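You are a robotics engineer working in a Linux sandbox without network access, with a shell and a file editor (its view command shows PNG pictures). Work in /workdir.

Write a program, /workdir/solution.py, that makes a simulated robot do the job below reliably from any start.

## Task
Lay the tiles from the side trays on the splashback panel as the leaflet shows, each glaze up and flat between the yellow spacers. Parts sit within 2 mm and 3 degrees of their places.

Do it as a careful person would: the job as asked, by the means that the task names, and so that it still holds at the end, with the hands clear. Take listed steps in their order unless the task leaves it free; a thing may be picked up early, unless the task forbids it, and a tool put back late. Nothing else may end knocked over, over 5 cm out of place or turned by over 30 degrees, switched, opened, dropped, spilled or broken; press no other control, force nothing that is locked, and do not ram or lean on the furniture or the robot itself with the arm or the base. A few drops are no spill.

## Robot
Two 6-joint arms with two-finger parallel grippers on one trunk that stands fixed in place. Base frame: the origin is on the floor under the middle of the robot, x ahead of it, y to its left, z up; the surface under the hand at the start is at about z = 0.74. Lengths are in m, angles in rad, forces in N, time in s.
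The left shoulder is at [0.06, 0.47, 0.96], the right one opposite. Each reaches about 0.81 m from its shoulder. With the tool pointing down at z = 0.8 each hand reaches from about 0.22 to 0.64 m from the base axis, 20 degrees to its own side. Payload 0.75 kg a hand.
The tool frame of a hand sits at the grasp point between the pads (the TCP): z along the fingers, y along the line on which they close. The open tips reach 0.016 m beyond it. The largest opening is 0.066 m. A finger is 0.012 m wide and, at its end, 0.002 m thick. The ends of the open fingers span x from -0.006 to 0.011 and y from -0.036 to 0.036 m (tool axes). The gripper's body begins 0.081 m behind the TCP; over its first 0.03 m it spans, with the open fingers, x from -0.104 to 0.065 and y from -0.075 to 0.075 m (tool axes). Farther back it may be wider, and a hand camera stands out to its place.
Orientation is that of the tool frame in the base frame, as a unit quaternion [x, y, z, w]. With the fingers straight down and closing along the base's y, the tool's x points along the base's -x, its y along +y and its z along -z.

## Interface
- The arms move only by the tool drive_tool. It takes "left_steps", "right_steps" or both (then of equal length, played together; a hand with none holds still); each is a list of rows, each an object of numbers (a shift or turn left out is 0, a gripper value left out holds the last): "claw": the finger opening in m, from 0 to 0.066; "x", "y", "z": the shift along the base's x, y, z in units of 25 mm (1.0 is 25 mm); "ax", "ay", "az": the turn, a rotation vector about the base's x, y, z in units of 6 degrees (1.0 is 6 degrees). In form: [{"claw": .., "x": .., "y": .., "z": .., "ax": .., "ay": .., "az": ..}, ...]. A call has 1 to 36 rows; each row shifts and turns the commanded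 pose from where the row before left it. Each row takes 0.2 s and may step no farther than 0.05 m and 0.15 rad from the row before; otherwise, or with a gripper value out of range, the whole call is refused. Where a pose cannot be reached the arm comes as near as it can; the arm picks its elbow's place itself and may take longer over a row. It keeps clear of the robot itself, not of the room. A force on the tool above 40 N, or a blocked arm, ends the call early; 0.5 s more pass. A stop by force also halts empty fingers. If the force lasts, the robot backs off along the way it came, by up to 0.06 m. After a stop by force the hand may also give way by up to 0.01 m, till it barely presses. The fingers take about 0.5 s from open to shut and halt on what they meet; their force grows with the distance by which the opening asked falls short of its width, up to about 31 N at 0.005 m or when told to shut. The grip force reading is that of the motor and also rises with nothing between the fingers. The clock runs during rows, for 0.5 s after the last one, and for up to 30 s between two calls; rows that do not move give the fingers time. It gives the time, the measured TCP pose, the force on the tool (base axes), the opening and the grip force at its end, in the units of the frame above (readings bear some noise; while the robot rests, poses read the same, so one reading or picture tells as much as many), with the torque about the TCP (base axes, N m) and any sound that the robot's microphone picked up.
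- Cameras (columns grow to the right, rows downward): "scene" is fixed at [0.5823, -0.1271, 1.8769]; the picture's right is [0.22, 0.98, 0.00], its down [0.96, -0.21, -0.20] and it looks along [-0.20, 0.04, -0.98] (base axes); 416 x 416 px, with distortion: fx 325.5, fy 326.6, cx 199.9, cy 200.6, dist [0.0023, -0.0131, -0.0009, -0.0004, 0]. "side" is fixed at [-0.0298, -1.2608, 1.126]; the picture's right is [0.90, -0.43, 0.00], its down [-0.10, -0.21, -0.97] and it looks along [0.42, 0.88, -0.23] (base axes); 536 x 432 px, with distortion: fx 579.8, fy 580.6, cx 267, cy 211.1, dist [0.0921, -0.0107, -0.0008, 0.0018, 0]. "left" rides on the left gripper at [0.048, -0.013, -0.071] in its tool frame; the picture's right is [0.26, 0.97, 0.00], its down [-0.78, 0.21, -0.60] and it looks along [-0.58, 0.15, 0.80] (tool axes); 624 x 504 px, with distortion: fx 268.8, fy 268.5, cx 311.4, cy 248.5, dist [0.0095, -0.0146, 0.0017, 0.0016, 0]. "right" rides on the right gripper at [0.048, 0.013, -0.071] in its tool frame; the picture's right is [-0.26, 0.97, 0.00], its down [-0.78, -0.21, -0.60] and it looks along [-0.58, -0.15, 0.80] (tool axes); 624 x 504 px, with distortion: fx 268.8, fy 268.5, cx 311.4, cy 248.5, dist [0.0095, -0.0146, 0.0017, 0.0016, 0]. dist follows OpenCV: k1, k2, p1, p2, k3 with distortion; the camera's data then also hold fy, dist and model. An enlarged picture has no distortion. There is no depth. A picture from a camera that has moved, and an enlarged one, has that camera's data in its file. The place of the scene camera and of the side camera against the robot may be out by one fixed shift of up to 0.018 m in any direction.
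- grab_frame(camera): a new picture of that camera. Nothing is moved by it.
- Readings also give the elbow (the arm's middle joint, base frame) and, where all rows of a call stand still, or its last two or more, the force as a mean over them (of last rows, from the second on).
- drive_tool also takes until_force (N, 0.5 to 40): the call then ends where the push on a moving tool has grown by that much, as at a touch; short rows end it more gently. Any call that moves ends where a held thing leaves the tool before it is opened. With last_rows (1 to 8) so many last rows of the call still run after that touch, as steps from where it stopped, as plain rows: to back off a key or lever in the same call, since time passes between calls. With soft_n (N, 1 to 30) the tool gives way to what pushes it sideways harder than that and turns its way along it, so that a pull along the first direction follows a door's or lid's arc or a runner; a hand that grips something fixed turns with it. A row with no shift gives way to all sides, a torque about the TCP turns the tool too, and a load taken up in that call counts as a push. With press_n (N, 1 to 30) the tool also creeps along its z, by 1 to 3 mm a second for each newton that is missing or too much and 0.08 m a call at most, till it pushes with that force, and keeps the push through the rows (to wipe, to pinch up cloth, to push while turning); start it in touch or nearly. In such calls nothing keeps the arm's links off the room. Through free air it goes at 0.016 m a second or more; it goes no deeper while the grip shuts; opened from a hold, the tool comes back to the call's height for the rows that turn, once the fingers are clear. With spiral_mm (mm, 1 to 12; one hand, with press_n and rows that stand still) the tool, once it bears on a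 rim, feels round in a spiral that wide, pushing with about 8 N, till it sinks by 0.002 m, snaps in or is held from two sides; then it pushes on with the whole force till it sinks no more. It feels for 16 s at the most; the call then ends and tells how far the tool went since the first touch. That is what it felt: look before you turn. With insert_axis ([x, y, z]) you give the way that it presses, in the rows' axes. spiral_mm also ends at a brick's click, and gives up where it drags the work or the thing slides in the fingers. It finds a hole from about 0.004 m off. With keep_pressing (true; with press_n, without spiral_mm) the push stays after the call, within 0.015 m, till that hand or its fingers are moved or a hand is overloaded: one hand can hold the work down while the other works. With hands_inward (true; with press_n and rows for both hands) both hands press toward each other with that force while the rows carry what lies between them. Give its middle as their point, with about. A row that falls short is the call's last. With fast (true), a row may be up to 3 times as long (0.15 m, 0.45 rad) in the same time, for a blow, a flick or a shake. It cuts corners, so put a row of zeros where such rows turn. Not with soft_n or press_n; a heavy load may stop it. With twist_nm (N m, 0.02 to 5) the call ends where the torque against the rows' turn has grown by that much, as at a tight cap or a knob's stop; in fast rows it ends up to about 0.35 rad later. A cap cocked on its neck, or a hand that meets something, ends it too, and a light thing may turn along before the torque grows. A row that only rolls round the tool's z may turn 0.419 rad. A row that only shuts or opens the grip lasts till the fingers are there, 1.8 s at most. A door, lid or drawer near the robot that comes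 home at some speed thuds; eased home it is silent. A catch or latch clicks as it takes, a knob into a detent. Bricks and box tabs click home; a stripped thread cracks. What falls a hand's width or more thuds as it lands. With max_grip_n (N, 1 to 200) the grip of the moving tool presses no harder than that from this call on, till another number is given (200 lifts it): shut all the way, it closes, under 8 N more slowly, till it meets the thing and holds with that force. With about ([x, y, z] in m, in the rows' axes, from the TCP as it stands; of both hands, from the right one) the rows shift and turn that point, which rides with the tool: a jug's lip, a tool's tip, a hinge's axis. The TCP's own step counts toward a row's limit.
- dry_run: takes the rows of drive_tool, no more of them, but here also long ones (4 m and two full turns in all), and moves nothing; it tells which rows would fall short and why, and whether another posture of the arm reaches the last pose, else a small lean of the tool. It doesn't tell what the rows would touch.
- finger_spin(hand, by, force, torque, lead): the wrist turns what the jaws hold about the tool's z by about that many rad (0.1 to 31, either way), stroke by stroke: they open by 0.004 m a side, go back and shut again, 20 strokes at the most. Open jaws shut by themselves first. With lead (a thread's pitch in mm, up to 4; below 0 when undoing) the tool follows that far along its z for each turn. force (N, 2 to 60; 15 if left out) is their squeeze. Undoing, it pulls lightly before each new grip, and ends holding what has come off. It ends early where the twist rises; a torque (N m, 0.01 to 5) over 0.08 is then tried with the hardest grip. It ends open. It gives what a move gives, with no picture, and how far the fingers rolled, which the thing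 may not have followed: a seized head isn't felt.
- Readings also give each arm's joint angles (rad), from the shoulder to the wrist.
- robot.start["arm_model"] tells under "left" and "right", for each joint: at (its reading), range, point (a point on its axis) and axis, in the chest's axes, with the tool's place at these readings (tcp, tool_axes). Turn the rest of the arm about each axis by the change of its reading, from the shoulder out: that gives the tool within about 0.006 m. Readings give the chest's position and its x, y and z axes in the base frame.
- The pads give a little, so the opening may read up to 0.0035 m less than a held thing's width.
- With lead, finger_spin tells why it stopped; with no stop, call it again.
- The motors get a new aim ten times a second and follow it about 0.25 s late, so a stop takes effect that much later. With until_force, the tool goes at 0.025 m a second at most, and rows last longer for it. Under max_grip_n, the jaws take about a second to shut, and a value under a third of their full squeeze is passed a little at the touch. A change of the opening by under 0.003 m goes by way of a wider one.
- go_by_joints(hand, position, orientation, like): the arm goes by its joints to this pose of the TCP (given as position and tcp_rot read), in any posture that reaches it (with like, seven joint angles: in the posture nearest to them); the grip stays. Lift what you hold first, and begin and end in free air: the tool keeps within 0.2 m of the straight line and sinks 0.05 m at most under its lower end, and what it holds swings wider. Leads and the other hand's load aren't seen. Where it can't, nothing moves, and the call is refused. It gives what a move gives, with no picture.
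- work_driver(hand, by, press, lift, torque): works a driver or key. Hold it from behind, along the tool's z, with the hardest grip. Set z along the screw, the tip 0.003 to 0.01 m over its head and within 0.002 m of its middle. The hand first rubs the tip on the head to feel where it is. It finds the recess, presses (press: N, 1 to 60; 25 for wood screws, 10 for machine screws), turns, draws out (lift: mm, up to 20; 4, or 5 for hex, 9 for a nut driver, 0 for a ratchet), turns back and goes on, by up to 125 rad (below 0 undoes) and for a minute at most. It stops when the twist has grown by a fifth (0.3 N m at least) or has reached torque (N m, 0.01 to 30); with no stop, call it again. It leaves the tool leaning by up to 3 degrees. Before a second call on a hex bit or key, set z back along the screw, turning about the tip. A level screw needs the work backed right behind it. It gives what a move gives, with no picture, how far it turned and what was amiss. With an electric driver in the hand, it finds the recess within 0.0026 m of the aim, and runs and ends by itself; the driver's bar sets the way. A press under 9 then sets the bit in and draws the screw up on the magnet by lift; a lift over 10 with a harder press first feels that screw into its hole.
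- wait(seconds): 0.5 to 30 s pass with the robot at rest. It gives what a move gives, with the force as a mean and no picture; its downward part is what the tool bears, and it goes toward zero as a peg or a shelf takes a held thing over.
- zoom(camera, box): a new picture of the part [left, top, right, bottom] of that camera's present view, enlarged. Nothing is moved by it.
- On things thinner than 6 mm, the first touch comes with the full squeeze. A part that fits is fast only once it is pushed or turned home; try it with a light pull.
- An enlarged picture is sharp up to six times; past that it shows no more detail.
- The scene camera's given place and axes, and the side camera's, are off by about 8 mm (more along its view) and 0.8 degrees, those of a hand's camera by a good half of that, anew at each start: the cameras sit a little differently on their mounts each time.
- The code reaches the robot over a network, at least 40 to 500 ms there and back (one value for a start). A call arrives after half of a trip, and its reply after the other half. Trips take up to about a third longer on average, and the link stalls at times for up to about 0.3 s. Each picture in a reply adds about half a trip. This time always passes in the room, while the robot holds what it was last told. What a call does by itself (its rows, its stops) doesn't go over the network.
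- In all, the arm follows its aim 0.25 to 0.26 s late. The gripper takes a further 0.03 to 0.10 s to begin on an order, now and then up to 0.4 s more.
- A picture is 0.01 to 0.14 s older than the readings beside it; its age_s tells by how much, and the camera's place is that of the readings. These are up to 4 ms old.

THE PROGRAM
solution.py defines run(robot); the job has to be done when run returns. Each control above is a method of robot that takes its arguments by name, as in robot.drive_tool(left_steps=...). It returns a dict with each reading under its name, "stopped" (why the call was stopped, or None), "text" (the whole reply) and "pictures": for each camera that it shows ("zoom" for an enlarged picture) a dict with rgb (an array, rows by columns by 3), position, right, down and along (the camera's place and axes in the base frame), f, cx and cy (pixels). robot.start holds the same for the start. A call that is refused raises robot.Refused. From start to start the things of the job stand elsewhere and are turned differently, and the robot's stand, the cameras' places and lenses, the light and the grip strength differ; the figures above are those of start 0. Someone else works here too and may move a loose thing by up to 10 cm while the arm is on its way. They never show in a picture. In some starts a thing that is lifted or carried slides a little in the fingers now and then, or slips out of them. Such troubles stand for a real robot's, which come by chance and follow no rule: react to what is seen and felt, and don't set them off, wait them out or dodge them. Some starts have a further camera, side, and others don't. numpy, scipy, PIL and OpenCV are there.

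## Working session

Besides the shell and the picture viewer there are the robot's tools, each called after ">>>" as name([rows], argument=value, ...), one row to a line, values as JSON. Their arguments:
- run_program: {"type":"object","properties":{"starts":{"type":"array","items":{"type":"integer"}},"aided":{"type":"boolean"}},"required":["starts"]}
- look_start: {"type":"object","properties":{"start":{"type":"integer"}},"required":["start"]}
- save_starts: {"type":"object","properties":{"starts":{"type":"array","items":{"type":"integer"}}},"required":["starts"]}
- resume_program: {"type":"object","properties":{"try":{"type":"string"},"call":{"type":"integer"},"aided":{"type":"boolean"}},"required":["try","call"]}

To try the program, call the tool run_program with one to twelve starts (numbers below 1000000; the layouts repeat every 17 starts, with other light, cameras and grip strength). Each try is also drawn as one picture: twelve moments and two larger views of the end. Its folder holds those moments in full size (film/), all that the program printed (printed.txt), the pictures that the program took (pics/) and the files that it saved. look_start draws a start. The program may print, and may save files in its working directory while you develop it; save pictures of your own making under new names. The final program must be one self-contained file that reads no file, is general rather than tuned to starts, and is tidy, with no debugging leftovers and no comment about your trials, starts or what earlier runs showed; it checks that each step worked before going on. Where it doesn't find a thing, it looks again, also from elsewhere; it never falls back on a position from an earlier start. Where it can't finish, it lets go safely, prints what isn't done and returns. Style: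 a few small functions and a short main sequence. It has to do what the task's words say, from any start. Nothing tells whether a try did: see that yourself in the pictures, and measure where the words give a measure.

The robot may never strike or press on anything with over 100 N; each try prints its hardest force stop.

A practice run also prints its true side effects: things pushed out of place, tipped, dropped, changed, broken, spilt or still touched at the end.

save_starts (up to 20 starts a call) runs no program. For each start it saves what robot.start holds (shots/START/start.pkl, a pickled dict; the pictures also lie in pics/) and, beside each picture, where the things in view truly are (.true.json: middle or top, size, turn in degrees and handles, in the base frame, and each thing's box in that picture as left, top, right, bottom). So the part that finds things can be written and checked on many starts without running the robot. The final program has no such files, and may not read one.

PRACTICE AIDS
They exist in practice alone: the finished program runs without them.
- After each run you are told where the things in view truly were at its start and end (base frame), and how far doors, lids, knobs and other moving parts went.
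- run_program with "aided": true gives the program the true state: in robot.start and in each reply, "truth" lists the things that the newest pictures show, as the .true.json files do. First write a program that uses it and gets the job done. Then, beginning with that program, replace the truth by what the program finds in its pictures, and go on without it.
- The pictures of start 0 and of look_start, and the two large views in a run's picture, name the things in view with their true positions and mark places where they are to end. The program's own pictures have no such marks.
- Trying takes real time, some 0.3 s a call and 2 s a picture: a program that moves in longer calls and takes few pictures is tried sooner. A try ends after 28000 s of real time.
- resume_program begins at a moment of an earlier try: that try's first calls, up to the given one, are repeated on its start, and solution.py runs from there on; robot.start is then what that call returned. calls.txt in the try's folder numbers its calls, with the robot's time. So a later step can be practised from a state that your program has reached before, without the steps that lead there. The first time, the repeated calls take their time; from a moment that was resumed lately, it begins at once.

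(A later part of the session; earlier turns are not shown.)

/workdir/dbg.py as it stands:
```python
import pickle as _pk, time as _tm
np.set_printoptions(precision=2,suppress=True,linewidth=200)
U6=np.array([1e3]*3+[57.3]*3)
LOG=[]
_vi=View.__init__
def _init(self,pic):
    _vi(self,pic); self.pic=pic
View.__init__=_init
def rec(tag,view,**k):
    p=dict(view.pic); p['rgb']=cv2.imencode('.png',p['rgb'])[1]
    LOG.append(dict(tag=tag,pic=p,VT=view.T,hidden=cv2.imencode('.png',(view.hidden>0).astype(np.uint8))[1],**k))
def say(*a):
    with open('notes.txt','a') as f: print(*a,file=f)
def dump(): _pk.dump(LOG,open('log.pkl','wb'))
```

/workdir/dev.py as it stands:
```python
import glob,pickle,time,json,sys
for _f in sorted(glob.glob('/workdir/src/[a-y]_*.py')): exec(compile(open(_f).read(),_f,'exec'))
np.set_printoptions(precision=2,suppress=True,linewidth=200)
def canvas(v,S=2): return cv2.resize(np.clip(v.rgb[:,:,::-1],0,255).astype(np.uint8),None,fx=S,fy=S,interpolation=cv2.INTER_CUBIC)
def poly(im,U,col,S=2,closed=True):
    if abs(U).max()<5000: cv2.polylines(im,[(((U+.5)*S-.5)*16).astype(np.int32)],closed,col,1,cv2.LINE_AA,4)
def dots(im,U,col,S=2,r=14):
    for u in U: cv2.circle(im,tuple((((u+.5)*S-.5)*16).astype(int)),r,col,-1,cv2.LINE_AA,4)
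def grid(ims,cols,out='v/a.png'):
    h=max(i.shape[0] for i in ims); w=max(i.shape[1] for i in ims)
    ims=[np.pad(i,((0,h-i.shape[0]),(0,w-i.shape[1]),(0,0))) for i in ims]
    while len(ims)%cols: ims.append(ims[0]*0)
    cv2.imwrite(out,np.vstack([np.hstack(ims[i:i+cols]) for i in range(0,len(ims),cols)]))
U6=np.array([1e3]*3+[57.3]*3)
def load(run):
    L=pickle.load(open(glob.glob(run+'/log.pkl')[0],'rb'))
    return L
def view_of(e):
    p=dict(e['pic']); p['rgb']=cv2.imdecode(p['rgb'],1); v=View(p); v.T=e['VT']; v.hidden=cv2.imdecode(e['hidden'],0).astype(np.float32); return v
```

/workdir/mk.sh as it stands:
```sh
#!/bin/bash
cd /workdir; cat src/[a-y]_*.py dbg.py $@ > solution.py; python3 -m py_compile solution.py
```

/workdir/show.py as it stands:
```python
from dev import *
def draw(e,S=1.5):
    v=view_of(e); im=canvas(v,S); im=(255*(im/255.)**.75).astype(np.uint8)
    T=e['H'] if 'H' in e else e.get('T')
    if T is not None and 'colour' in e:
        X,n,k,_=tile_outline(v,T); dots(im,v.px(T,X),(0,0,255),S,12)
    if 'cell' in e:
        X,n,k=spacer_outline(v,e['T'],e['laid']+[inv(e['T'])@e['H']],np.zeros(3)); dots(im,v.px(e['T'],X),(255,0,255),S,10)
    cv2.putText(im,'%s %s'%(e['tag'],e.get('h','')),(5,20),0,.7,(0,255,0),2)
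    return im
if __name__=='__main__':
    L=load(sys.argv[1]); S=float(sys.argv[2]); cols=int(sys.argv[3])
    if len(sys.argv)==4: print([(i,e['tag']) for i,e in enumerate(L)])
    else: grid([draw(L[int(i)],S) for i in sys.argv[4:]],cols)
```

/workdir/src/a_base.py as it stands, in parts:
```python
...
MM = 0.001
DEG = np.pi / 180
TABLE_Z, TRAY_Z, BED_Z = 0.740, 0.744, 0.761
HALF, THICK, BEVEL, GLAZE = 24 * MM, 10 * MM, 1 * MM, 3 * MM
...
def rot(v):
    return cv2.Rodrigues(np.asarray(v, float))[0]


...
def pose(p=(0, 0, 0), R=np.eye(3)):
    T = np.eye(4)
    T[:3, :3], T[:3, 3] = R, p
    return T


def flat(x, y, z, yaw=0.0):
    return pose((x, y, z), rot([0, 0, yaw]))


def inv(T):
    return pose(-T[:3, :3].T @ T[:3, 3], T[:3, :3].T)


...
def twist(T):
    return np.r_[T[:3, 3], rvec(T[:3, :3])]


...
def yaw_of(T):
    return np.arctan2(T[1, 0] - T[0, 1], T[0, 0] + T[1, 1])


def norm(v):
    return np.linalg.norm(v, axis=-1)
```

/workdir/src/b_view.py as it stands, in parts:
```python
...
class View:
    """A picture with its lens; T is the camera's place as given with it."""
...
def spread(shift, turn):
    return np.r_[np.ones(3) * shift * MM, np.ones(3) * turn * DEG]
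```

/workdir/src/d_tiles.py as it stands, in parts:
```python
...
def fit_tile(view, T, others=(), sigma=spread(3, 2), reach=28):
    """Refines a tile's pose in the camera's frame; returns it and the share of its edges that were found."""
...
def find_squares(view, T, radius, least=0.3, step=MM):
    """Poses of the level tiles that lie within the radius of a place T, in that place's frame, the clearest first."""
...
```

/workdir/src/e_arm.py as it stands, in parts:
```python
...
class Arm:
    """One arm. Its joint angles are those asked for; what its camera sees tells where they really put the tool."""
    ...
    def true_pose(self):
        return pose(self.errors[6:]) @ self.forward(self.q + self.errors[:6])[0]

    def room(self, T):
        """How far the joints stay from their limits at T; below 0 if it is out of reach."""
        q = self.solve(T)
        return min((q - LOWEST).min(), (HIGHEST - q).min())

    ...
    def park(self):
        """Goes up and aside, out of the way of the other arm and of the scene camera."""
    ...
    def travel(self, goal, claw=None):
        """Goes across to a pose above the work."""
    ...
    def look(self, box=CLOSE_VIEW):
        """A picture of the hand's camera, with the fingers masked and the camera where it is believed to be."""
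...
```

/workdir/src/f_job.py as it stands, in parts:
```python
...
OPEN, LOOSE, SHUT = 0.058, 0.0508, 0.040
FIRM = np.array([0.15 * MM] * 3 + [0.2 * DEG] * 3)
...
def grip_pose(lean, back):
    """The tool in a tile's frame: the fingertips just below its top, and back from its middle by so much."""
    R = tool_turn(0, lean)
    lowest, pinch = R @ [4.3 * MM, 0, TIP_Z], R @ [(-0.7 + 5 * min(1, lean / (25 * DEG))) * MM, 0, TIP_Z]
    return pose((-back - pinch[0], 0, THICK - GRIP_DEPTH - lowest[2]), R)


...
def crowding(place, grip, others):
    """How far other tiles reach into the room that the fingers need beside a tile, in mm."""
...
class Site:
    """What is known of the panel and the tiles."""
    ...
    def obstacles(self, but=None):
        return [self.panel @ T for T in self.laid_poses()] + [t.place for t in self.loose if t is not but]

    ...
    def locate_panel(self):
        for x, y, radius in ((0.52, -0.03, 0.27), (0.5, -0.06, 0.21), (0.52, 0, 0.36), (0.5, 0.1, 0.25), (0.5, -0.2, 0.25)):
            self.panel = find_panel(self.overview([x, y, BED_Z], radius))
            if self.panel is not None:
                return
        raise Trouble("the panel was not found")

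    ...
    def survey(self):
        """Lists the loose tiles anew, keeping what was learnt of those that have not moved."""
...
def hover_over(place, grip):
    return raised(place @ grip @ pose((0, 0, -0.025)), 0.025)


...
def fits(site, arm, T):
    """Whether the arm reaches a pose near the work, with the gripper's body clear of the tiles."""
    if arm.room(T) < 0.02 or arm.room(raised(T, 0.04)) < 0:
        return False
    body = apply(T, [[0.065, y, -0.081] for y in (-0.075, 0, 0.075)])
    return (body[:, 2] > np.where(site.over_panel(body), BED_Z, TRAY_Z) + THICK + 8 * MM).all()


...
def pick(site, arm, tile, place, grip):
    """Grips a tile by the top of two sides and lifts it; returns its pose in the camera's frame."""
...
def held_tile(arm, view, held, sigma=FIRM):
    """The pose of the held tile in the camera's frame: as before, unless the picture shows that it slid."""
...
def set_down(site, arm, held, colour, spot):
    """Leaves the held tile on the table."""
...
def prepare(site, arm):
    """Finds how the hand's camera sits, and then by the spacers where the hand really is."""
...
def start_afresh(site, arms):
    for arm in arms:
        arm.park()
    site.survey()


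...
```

```bash
cd /workdir && ls shots/9 shots/9/pics; python3 - <<'E'
import json
t=json.load(open('shots/9/pics/000_scene.true.json'))
print(type(t))
for x in (t if isinstance(t,list) else t.get('things',t)): print(str(x)[:260])
E
cat tr.py | head -40
```

```text
shots/9:
pics
start.pkl

shots/9/pics:
000_left.json
000_left.png
000_left.true.json
000_right.json
000_right.png
000_right.true.json
000_scene.json
000_scene.png
000_scene.true.json
000_side.json
000_side.png
000_side.true.json
<class 'dict'>
{'name': 'small black tile', 'centre': [0.507, 0.331, 0.749], 'size': [0.048, 0.048, 0.01], 'yaw': 94.0, 'tilt': 0, 'foot_top_z': [0.744, 0.754], 'box': [302, 154, 322, 174]}
{'name': 'small black tile', 'centre': [0.431, 0.33, 0.749], 'size': [0.048, 0.048, 0.01], 'yaw': -80.0, 'tilt': 0, 'foot_top_z': [0.744, 0.754], 'box': [288, 136, 308, 156]}
{'name': 'small black tile', 'centre': [0.359, 0.318, 0.749], 'size': [0.048, 0.048, 0.01], 'yaw': -81.0, 'tilt': 0, 'foot_top_z': [0.744, 0.754], 'box': [273, 122, 293, 141]}
{'name': 'small blue tile', 'centre': [0.486, 0.424, 0.749], 'size': [0.048, 0.048, 0.01], 'yaw': 133.0, 'tilt': 0, 'foot_top_z': [0.744, 0.754], 'box': [321, 135, 338, 152]}
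{'name': 'small blue tile', 'centre': [0.419, 0.401, 0.749], 'size': [0.048, 0.048, 0.01], 'yaw': -81.0, 'tilt': 0, 'foot_top_z': [0.744, 0.754], 'box': [303, 122, 323, 141]}
{'name': 'small blue tile', 'centre': [0.349, 0.389, 0.749], 'size': [0.048, 0.048, 0.01], 'yaw': -80.0, 'tilt': 0, 'foot_top_z': [0.744, 0.754], 'box': [287, 108, 308, 127]}
{'name': 'small white tile', 'centre': [0.636, -0.53, 0.749], 'size': [0.048, 0.048, 0.01], 'yaw': -104.0, 'tilt': 0, 'foot_top_z': [0.744, 0.754], 'box': [113, 335, 133, 356]}
{'name': 'small white tile', 'centre': [0.565, -0.512, 0.749], 'size': [0.048, 0.048, 0.01], 'yaw': -105.0, 'tilt': 0, 'foot_top_z': [0.744, 0.754], 'box': [106, 314, 125, 334]}
{'name': 'small white tile', 'centre': [0.497, -0.496, 0.749], 'size': [0.048, 0.048, 0.01], 'yaw': -106.0, 'tilt': 0, 'foot_top_z': [0.744, 0.754], 'box': [99, 293, 118, 313]}
{'name': 'small white tile', 'centre': [0.427, -0.477, 0.749], 'size': [0.048, 0.048, 0.01], 'yaw': -107.0, 'tilt': 0, 'foot_top_z': [0.744, 0.754], 'box': [92, 272, 111, 291]}
{'name': 'small white tile', 'centre': [0.652, -0.46, 0.749], 'size': [0.048, 0.048, 0.01], 'yaw': -101.0, 'tilt': 0, 'foot_top_z': [0.744, 0.754], 'box': [134, 326, 154, 347]}
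{'name': 'small white tile', 'centre': [0.582, -0.443, 0.749], 'size': [0.048, 0.048, 0.01], 'yaw': -105.0, 'tilt': 0, 'foot_top_z': [0.744, 0.754], 'box': [127, 305, 146, 325]}
{'name': 'small white tile', 'centre': [0.514, -0.425, 0.749], 'size': [0.048, 0.048, 0.01], 'yaw': -102.0, 'tilt': 0, 'foot_top_z': [0.744, 0.754], 'box': [120, 285, 138, 304]}
{'name': 'small white tile', 'centre': [0.444, -0.408, 0.749], 'size': [0.048, 0.048, 0.01], 'yaw': -106.0, 'tilt': 0, 'foot_top_z': [0.744, 0.754], 'box': [113, 265, 131, 283]}
{'name': 'small white tile', 'centre': [0.669, -0.392, 0.749], 'size': [0.048, 0.048, 0.01], 'yaw': -103.0, 'tilt': 0, 'foot_top_z': [0.744, 0.754], 'box': [154, 319, 174, 339]}
{'name': 'small white tile', 'centre': [0.608, -0.363, 0.749], 'size': [0.048, 0.048, 0.01], 'yaw': 82.0, 'tilt': 0, 'foot_top_z': [0.744, 0.754], 'box': [151, 298, 170, 318]}
import json,glob
for i in range(17):
    T={}
    for f in glob.glob(f'shots/{i}/pics/*.true.json'):
        for t in json.load(open(f))['things']:
            T[(t['name'],tuple(t.get('centre',[])))]=t
    print('start',i,len(T), set(k for t in T.values() for k in t))
    for c in ['black','blue','white']:
        print('  ',c,' '.join(f"({t['centre'][0]:.3f},{t['centre'][1]:.3f},{t['centre'][2]:.3f},{t['yaw']%90:.0f}{',T%d'%t['tilt'] if t['tilt'] else ''})" for k,t in sorted(T.items()) if c in k[0]))
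    print('  other',[k for k in T if 'tile' not in k[0]], set(tuple(t['size']) for t in T.values()))
```

```bash
cd /workdir && cat > t1.py <<'E'
from dev import *
class R: start=pickle.load(open('shots/9/start.pkl','rb'))
arm=Arm(R,'right')
def need(x,y,roll,back,pitch=0):
    for lean in range(0,70):
        T=pose((x,y,BED_Z+.004),rot([roll*DEG,-pitch*DEG,0]))@grip_pose(lean*DEG,back*MM)
        if arm.room(T)>0: return lean
    return 99
for x in (.52,.54,.56,.575,.59):
    for y in (0,-.026,-.05):
        print(x,y,[[need(x,y,r,b) for r in (0,3,6,9)] for b in (0,7)])
# panel places
for i in range(17):
    s=pickle.load(open(f'shots/{i}/start.pkl','rb')); v=View(s['pictures']['scene'])
    t=json.load(open(f'shots/{i}/pics/000_scene.true.json'))['things']
    print(i,[ (x['name'],x['centre']) for x in t if 'tile' not in x['name']],end='; ')
E
python3 t1.py; cat t_panel.py | head -30
```

```text
0.52 0 [[26, 22, 17, 14], [24, 19, 15, 12]]
0.52 -0.026 [[16, 13, 9, 6], [14, 10, 7, 4]]
0.52 -0.05 [[9, 6, 3, 0], [7, 4, 1, 0]]
0.54 0 [[33, 28, 24, 20], [30, 26, 22, 18]]
0.54 -0.026 [[22, 19, 15, 12], [20, 16, 13, 10]]
0.54 -0.05 [[15, 11, 8, 6], [13, 9, 6, 4]]
0.56 0 [[42, 36, 31, 27], [38, 33, 29, 25]]
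0.56 -0.026 [[29, 25, 22, 18], [27, 23, 19, 16]]
0.56 -0.05 [[21, 18, 14, 12], [19, 15, 12, 9]]
0.575 0 [[99, 44, 38, 33], [47, 40, 35, 30]]
0.575 -0.026 [[34, 30, 27, 23], [32, 28, 24, 21]]
0.575 -0.05 [[26, 22, 19, 16], [23, 20, 17, 14]]
0.59 0 [[99, 99, 48, 41], [99, 52, 43, 37]]
0.59 -0.026 [[41, 36, 32, 29], [38, 33, 30, 26]]
0.59 -0.05 [[31, 27, 24, 21], [28, 25, 22, 19]]
0 []; 1 []; 2 []; 3 []; 4 []; 5 []; 6 []; 7 []; 8 []; 9 []; 10 []; 11 []; 12 []; 13 []; 14 []; 15 []; 16 []; import glob,pickle,time
for f in ['a_base','b_view','c_panel']: exec(open(f'src/{f}.py').read())
np.set_printoptions(precision=2,suppress=True,linewidth=200)
mounts=pickle.load(open('mounts.pkl','rb'))
LAID=[cell_pose((r,c)) for r in range(5) for c in range(8) if r>2 or c>5]
def hide(v):
    v.hidden=cv2.dilate(cv2.morphologyEx((v.rgb.max(2)<45).astype(np.float32),cv2.MORPH_OPEN,np.ones((9,9))),np.ones((9,9)))
fits=[]
for k,f in enumerate(sorted(glob.glob('runs/005_*/log.pkl'))):
    P=pickle.load(open(f,'rb'))
    v=View([p for p in P if p['tag']=='panel'][0]); W=find_panel(v); print(f,twist(W)*[1e3,1e3,1e3,57,57,57])
    for p in P:
        if p['cam']=='scene' or not p['tag'].startswith('panel'): continue
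        v=View(p); hide(v); M=mounts[2*k+(p['cam']=='right')]
        T=inv(p['T']@M)@W; o=apply(inv(W),p['T'][:3,3])*[1,1,0]
        t0=time.time()
        T=match_spacers(v,T,LAID,o,.04); T,q,n=fit_panel(v,T,LAID,o)
        true=W@inv(T)@inv(M)
        print(' ',p['cam'],p['tag'],'%.2f'%q,n,(true[:3,3]-p['T'][:3,3])*1e3,rvec(true[:3,:3]@p['T'][:3,:3].T)*57,'%.2fs'%(time.time()-t0))
        fits.append((v,T,o,q,p['tag']))
pickle.dump(fits,open('fits.pkl','wb'))
```

```bash
cd /workdir && cat > x1.py <<'E'
def run(robot):
    global GRIP_DEPTH
    site, arms = Site(robot), [Arm(robot, "right"), Arm(robot, "left")]
    arm = arms[0]
    try:
        for a in arms: a.park()
        site.locate_panel(); prepare(site, arm); arm.park(); site.survey()
        for lean, back, depth in ((45,7,5),(45,0,5),(38,0,5),(38,0,4),(45,0,4),(45,7,7),(30,0,4),(45,7,5),(38,14,5),(18,0,3.5),(45,14,5),(45,0,5)):
            GRIP_DEPTH = depth*MM
            grip = grip_pose(lean*DEG, back*MM)
            opts = [(crowding(t.place @ flat(0,0,0,k*np.pi/2), grip, site.obstacles(t)) + abs(yaw_of(t.place @ flat(0,0,0,k*np.pi/2))) + abs(t.place[0,3]-.63)*20+9*len(t.failed), i, k) for i,t in enumerate(site.loose) for k in range(4)
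                    if fits(site, arm, t.place @ flat(0,0,0,k*np.pi/2) @ grip) and arm.room(hover_over(t.place @ flat(0,0,0,k*np.pi/2), grip))>0 and t.colour=='white']
            _, i, k = min(opts); tile = site.loose[i]; place = tile.place @ flat(0,0,0,k*np.pi/2)
            say("TEST", lean, back, depth, twist(place)*U6)
            try:
                held = pick(site, arm, tile, place, grip)
                here = arm.true_pose()
                for dy in (0.03, -0.03, 0):
                    arm.travel(pose((0, dy, -0.015)) @ here)
                held = held_tile(arm, arm.look(), held, FIRM*5)
                set_down(site, arm, held, 'white', place); site.loose[-1].stray=False
            except Trouble as t:
                say("TROUBLE", t)
                if arm.aim is None: arm.park()
                arm.grip(OPEN)
                start_afresh(site, arms)
    finally: dump()
E
./mk.sh x1.py
```

```text
(no output)
```

>>> run_program(starts=[0,9])

```text
start 0: the program ran to its end; ended at 359 s after 227 calls; force stops 0; side effects: none; picture: runs/011_start0/film.png
truly, at the start (base frame, m): small black tile middle [0.517, 0.326, 0.749], turned -76.0 degrees; small black tile middle [0.446, 0.31, 0.749], turned -77.0 degrees; small black tile middle [0.376, 0.293, 0.749], turned -77.0 degrees; small blue tile middle [0.5, 0.395, 0.749], turned -80.0 degrees; small blue tile middle [0.43, 0.379, 0.749], turned -78.0 degrees; small blue tile middle [0.361, 0.363, 0.749], turned -76.0 degrees; small white tile middle [0.621, -0.478, 0.749], turned -77.0 degrees; small white tile middle [0.55, -0.495, 0.749], turned -77.0 degrees; small white tile middle [0.482, -0.512, 0.749], turned -79.0 degrees; small white tile middle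 [0.411, -0.528, 0.749], turned -79.0 degrees; small white tile middle [0.603, -0.408, 0.749], turned -74.0 degrees; small white tile middle [0.532, -0.425, 0.749], turned -77.0 degrees; small white tile middle [0.465, -0.442, 0.749], turned -75.0 degrees; small white tile middle [0.395, -0.459, 0.749], turned -78.0 degrees; small white tile middle [0.586, -0.34, 0.749], turned -76.0 degrees; small white tile middle [0.517, -0.357, 0.749], turned -75.0 degrees
truly, at the end (base frame, m): small black tile middle [0.517, 0.326, 0.749], turned -76.0 degrees; small black tile middle [0.446, 0.31, 0.749], turned -77.0 degrees; small black tile middle [0.376, 0.293, 0.749], turned -77.0 degrees; small blue tile middle [0.5, 0.395, 0.749], turned -80.0 degrees; small blue tile middle [0.43, 0.379, 0.749], turned -78.0 degrees; small blue tile middle [0.361, 0.363, 0.749], turned -76.0 degrees; small white tile middle [0.626, -0.476, 0.749], turned -75.0 degrees; small white tile middle [0.55, -0.495, 0.749], turned -77.0 degrees; small white tile middle [0.482, -0.512, 0.749], turned -79.0 degrees; small white tile middle [0.411, -0.528, 0.749], turned -79.0 degrees; small white tile middle [0.603, -0.408, 0.749], turned -74.0 degrees; small white tile middle [0.533, -0.425, 0.749], turned -77.0 degrees; small white tile middle [0.465, -0.442, 0.749], turned -75.0 degrees; small white tile middle [0.395, -0.459, 0.749], turned -78.0 degrees; small white tile middle [0.587, -0.34, 0.749], turned -76.0 degrees; small white tile middle [0.517, -0.357, 0.749], turned -75.0 degrees

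start 9: the program ran to its end; ended at 390 s after 223 calls; force stops 0; side effects: none; picture: runs/011_start9/film.png
truly, at the start (base frame, m): small black tile middle [0.507, 0.331, 0.749], turned 94.0 degrees; small black tile middle [0.431, 0.33, 0.749], turned -80.0 degrees; small black tile middle [0.359, 0.318, 0.749], turned -81.0 degrees; small blue tile middle [0.486, 0.424, 0.749], turned 133.0 degrees; small blue tile middle [0.419, 0.401, 0.749], turned -81.0 degrees; small blue tile middle [0.349, 0.389, 0.749], turned -80.0 degrees; small white tile middle [0.636, -0.53, 0.749], turned -104.0 degrees; small white tile middle [0.565, -0.512, 0.749], turned -105.0 degrees; small white tile middle [0.497, -0.496, 0.749], turned -106.0 degrees; small white tile middle [0.427, -0.477, 0.749], turned -107.0 degrees; small white tile middle [0.652, -0.46, 0.749], turned -101.0 degrees; small white tile middle [0.582, -0.443, 0.749], turned -105.0 degrees; small white tile middle [0.514, -0.425, 0.749], turned -102.0 degrees; small white tile middle [0.444, -0.408, 0.749], turned -106.0 degrees; small white tile middle [0.669, -0.392, 0.749], turned -103.0 degrees; small white tile middle [0.608, -0.363, 0.749], turned 82.0 degrees
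truly, at the end (base frame, m): small black tile middle [0.507, 0.331, 0.749], turned 94.0 degrees; small black tile middle [0.431, 0.33, 0.749], turned -80.0 degrees; small black tile middle [0.359, 0.318, 0.749], turned -81.0 degrees; small blue tile middle [0.486, 0.424, 0.749], turned 133.0 degrees; small blue tile middle [0.419, 0.401, 0.749], turned -81.0 degrees; small blue tile middle [0.349, 0.389, 0.749], turned -80.0 degrees; small white tile middle [0.639, -0.53, 0.749], turned -103.0 degrees; small white tile middle [0.565, -0.512, 0.749], turned -105.0 degrees; small white tile middle [0.497, -0.496, 0.749], turned -106.0 degrees; small white tile middle [0.427, -0.477, 0.749], turned -107.0 degrees; small white tile middle [0.652, -0.46, 0.749], turned -101.0 degrees; small white tile middle [0.582, -0.443, 0.749], turned -105.0 degrees; small white tile middle [0.514, -0.425, 0.749], turned -102.0 degrees; small white tile middle [0.444, -0.408, 0.749], turned -106.0 degrees; small white tile middle [0.671, -0.39, 0.749], turned -101.0 degrees; small white tile middle [0.608, -0.363, 0.749], turned 82.0 degrees
```

```bash
cd /workdir && for s in 0 9; do grep -E "TEST|held|TROUBLE" runs/011_start$s/notes.txt | cut -c1-130; grep -c pick runs/011_start$s/notes.txt; done
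```

```text
TEST 45 7 5 [ 630.   -476.22  744.      0.      0.    -75.01]
  held 1.00 0.00 [ 0.05  0.   -0.03 -0.13  0.02  0.06] depth 5.1 0.0468
  held 1.00 0.00 [ 0.11 -0.05  0.05 -0.12 -0.14 -0.14] depth 5.2 0.0468
TEST 45 0 5 [ 630.   -476.22  744.      0.      0.    -75.01]
  held 0.99 0.00 [ 0.04 -0.05  0.   -0.01  0.02 -0.02] depth 5.2 0.0468
  held 0.99 0.00 [ 0.19 -0.06  0.01 -0.11 -0.13 -0.19] depth 5.2 0.0468
TEST 38 0 5 [ 630.   -476.22  744.      0.      0.    -75.01]
  held 1.00 0.00 [-0.04 -0.04 -0.19  0.16  0.23 -0.22] depth 5.4 0.0468
  held 0.99 0.00 [-0.04 -0.04  0.01 -0.06  0.11 -0.15] depth 5.4 0.0468
TEST 38 0 4 [ 630.   -476.22  744.      0.      0.    -75.01]
  held 1.00 0.00 [ 0.13 -0.   -0.   -0.15  0.2   0.01] depth 3.1 0.0468
  held 1.00 0.00 [ 0.11 -0.07 -0.05 -0.08  0.03 -0.07] depth 3.1 0.0468
TEST 45 0 4 [ 630.   -476.22  744.      0.      0.    -75.01]
  held 0.95 0.00 [-0.03  0.01  0.07 -0.15 -0.02  0.21] depth 4.6 0.0468
  held 1.00 0.00 [ 0.1  -0.12  0.03 -0.27 -0.01 -0.35] depth 4.6 0.0468
TEST 45 7 7 [ 630.   -476.22  744.      0.      0.    -75.01]
  held 0.98 0.00 [-0.08 -0.03 -0.38  0.16  0.07  0.11] depth 7.0 0.0468
  held 0.98 0.00 [ 0.06  0.01  0.06  0.04 -0.12  0.07] depth 7.1 0.0468
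TEST 30 0 4 [ 630.   -476.22  744.      0.      0.     15.  ]
  held 0.99 0.00 [ 0.14 -0.14  0.11 -0.18  0.12  0.05] depth 3.4 0.0468
  held 1.00 0.00 [-0.02 -0.04 -0.   -0.19  0.04 -0.23] depth 3.4 0.0468
TEST 45 7 5 [ 630.   -476.22  744.      0.      0.    -75.01]
  held 0.95 0.00 [-0.2  -0.01 -0.5  -0.6   0.14  0.2 ] depth 3.9 0.0468
  held 1.00 0.00 [ 0.   -0.07 -0.01 -0.23  0.08 -0.21] depth 3.9 0.0468
TEST 38 14 5 [ 630.   -476.22  744.      0.      0.    -75.01]
  held 1.00 0.00 [ 0.02 -0.05 -0.01  0.02  0.17 -0.2 ] depth 4.5 0.0468
  held 1.00 0.00 [ 0.13  0.01 -0.13  0.06  0.16 -0.02] depth 4.4 0.0468
TEST 18 0 3.5 [ 630.   -476.22  744.      0.      0.     15.  ]
  held 1.00 0.00 [ 0.   -0.02  0.03  0.21 -0.2  -0.2 ] depth 3.0 0.0468
  held 1.00 0.00 [ 0.11 -0.05 -0.11  0.11 -0.17  0.04] depth 2.9 0.0468
TEST 45 14 5 [ 630.   -476.22  744.      0.      0.    -75.01]
  held 0.97 0.00 [-0.04 -0.03 -0.   -0.05 -0.13 -0.08] depth 5.5 0.0468
  held 1.00 0.00 [-0.08  0.07  0.11  0.01 -0.05  0.07] depth 5.6 0.0468
TEST 45 0 5 [ 630.   -476.22  744.      0.      0.    -75.01]
  held 0.96 0.00 [-0.01  0.04  0.01  0.03 -0.04  0.16] depth 4.1 0.0468
  held 1.00 0.00 [ 0.12 -0.07 -0.01 -0.24  0.03 -0.23] depth 4.1 0.0468
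27
TEST 45 7 5 [ 646.5  -462.74  744.      0.      0.     78.01]
  held 0.98 0.00 [-0.08 -0.   -0.12 -0.24 -0.06  0.1 ] depth 4.7 0.0468
  held 1.00 0.00 [ 0.04 -0.01 -0.   -0.05  0.09  0.15] depth 4.7 0.0468
TEST 45 0 5 [ 663.   -395.24  744.      0.      0.    -12.  ]
  held 1.00 0.00 [-0.16  0.02 -0.2  -0.09 -0.03 -0.12] depth 4.2 0.0468
  held 1.00 0.00 [-0.02 -0.09 -0.   -0.11  0.07 -0.25] depth 4.2 0.0468
TEST 38 0 5 [ 663.   -395.24  744.      0.      0.    -12.  ]
  held 1.00 0.00 [-0.07 -0.05 -0.09  0.09  0.01 -0.12] depth 5.5 0.0468
  held 1.00 0.00 [ 0.01 -0.04 -0.02 -0.08  0.03 -0.12] depth 5.5 0.0468
TEST 38 0 4 [ 663.   -395.24  744.      0.      0.    -12.  ]
  held 1.00 0.00 [-0.13 -0.   -0.21 -0.06  0.01 -0.1 ] depth 3.1 0.0468
  held 1.00 0.00 [ 0.03 -0.1  -0.05 -0.14  0.03 -0.26] depth 3.1 0.0468
TEST 45 0 4 [ 663.   -395.24  744.      0.      0.    -12.  ]
  held 1.00 0.00 [-0.1  -0.12 -0.22 -0.16  0.02  0.08] depth 3.2 0.0468
  held 1.00 0.00 [-0.02 -0.01  0.01 -0.08  0.09  0.01] depth 3.2 0.0468
TEST 45 7 7 [ 663.   -395.24  744.      0.      0.    -12.  ]
  held 1.00 0.00 [-0.19 -0.02 -0.32 -0.38 -0.02  0.03] depth 6.5 0.0468
  held 1.00 0.00 [-0.07 -0.05  0.02 -0.09  0.12 -0.05] depth 6.5 0.0468
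TEST 30 0 4 [ 630.   -533.24  744.      0.      0.    -12.  ]
  held 0.97 0.00 [-0.24 -0.11 -0.32  0.03 -0.04 -0.03] depth 4.3 0.0468
  held 1.00 0.00 [-0.23  0.08  0.13 -0.11  0.16 -0.12] depth 4.5 0.0468
TEST 45 7 5 [ 663.   -395.24  744.      0.      0.    -12.  ]
  held 1.00 0.00 [-0.01 -0.02 -0.08 -0.29 -0.1   0.21] depth 5.2 0.0468
  held 1.00 0.00 [ 0.14 -0.01 -0.03 -0.    0.02  0.04] depth 5.2 0.0468
TEST 38 14 5 [ 663.   -395.24  744.      0.      0.    -12.  ]
  held 1.00 0.00 [-0.06 -0.04 -0.15  0.09  0.01 -0.22] depth 5.3 0.0468
  held 1.00 0.00 [ 0.   -0.03 -0.01 -0.03  0.08 -0.19] depth 5.3 0.0468
TEST 18 0 3.5 [ 630.   -533.24  744.      0.      0.    -12.  ]
  held 1.00 0.00 [-0.15 -0.05 -0.02  0.06 -0.04 -0.14] depth 4.6 0.0468
  held 1.00 0.00 [-0.19  0.09  0.18 -0.07  0.15 -0.09] depth 4.8 0.0468
TEST 45 14 5 [ 663.   -395.24  744.      0.      0.    -12.  ]
  held 1.00 0.00 [ 0.02 -0.08  0.14 -0.05 -0.1  -0.2 ] depth 5.3 0.0468
  held 1.00 0.00 [ 0.03 -0.09  0.02 -0.06  0.03 -0.2 ] depth 5.4 0.0468
TEST 45 0 5 [ 663.   -395.24  744.      0.      0.    -12.  ]
  held 1.00 0.00 [-0.16 -0.03 -0.15  0.06 -0.02 -0.17] depth 5.7 0.0468
  held 1.00 0.00 [-0.03 -0.05  0.01 -0.07  0.05 -0.15] depth 5.7 0.0468
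25
```

```bash
cd /workdir && cat > t1.py <<'E'
from dev import *
from show import draw
L=load('runs/010_start0')
def hunt(view,guess,others):
    tries=[]
    for tilt in [(0,0)]+[(a*x,a*y) for a in (12,26) for x,y in ((1,0),(-1,0),(0,1),(0,-1))]:
        R=rot(np.r_[tilt,0]*DEG); up=HALF*np.sin(norm(np.array(tilt))*DEG)
        for z in (-4*MM,5*MM):
            G=guess@pose((0,0,z+up),R)
            tries+=[(s,G@flat(*T[:2,3],0,(yaw_of(T)+np.pi/4)%(np.pi/2)-np.pi/4),tilt,z) for T,s in find_squares(view,G,0.025,0.15,1.5*MM)[:1]]
    out=[]
    for s,T,tilt,z in sorted(tries,key=lambda t:-t[0])[:6]:
        F,share=fit_tile(view,T,(),spread(4,5),16); out.append((share,F))
        print(tilt,z,'%.2f %.2f'%(s,share),twist(inv(guess)@F)*U6)
    return max(out,key=lambda o:o[0])
ims=[]
for i in (23,31):
    e=L[i]; v=view_of(e); t0=time.time()
    s,F=hunt(v,e['T0'],[]); print(time.time()-t0); e['T']=F; ims.append(draw(e,2)[100:700,300:1000])
grid(ims,2)
E
python3 t1.py
```

```text
(-12, 0) -0.004 0.70 0.94 [ -0.1   -1.09   3.14 -17.3    1.74   0.1 ]
(-26, 0) -0.004 0.67 1.00 [ -0.64  -1.19   4.11 -19.36   1.95  -0.76]
(0, 0) -0.004 0.57 0.57 [ 2.48 -0.18 -2.47 -1.49  2.26  7.79]
(0, 0) 0.005 0.52 0.57 [-0.59  0.1   4.15 -3.67  2.29  6.71]
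(0, -12) -0.004 0.52 0.44 [  3.12   0.36   1.14   0.98 -11.7    3.47]
(-12, 0) 0.005 0.51 0.64 [ -3.31  -1.87   7.91 -15.69   5.14   0.85]
0.6700961589813232
(-12, 0) -0.004 0.70 0.99 [ -0.37  -1.14   3.87 -17.28   2.23   0.15]
(-26, 0) -0.004 0.66 1.00 [ -0.79  -1.21   4.59 -19.09   2.43  -0.63]
(0, 0) -0.004 0.56 0.53 [ 2.85 -0.79 -2.69 -1.31  1.95  7.69]
(0, 0) 0.005 0.53 0.62 [-0.71 -0.04  4.59 -3.36  2.73  6.93]
(-12, 0) 0.005 0.53 0.88 [ -2.26  -1.62   6.78 -16.21   4.41   0.66]
(0, -12) -0.004 0.52 0.43 [  3.17   0.17   1.02   0.91 -11.49   3.38]
0.6344826221466064
```

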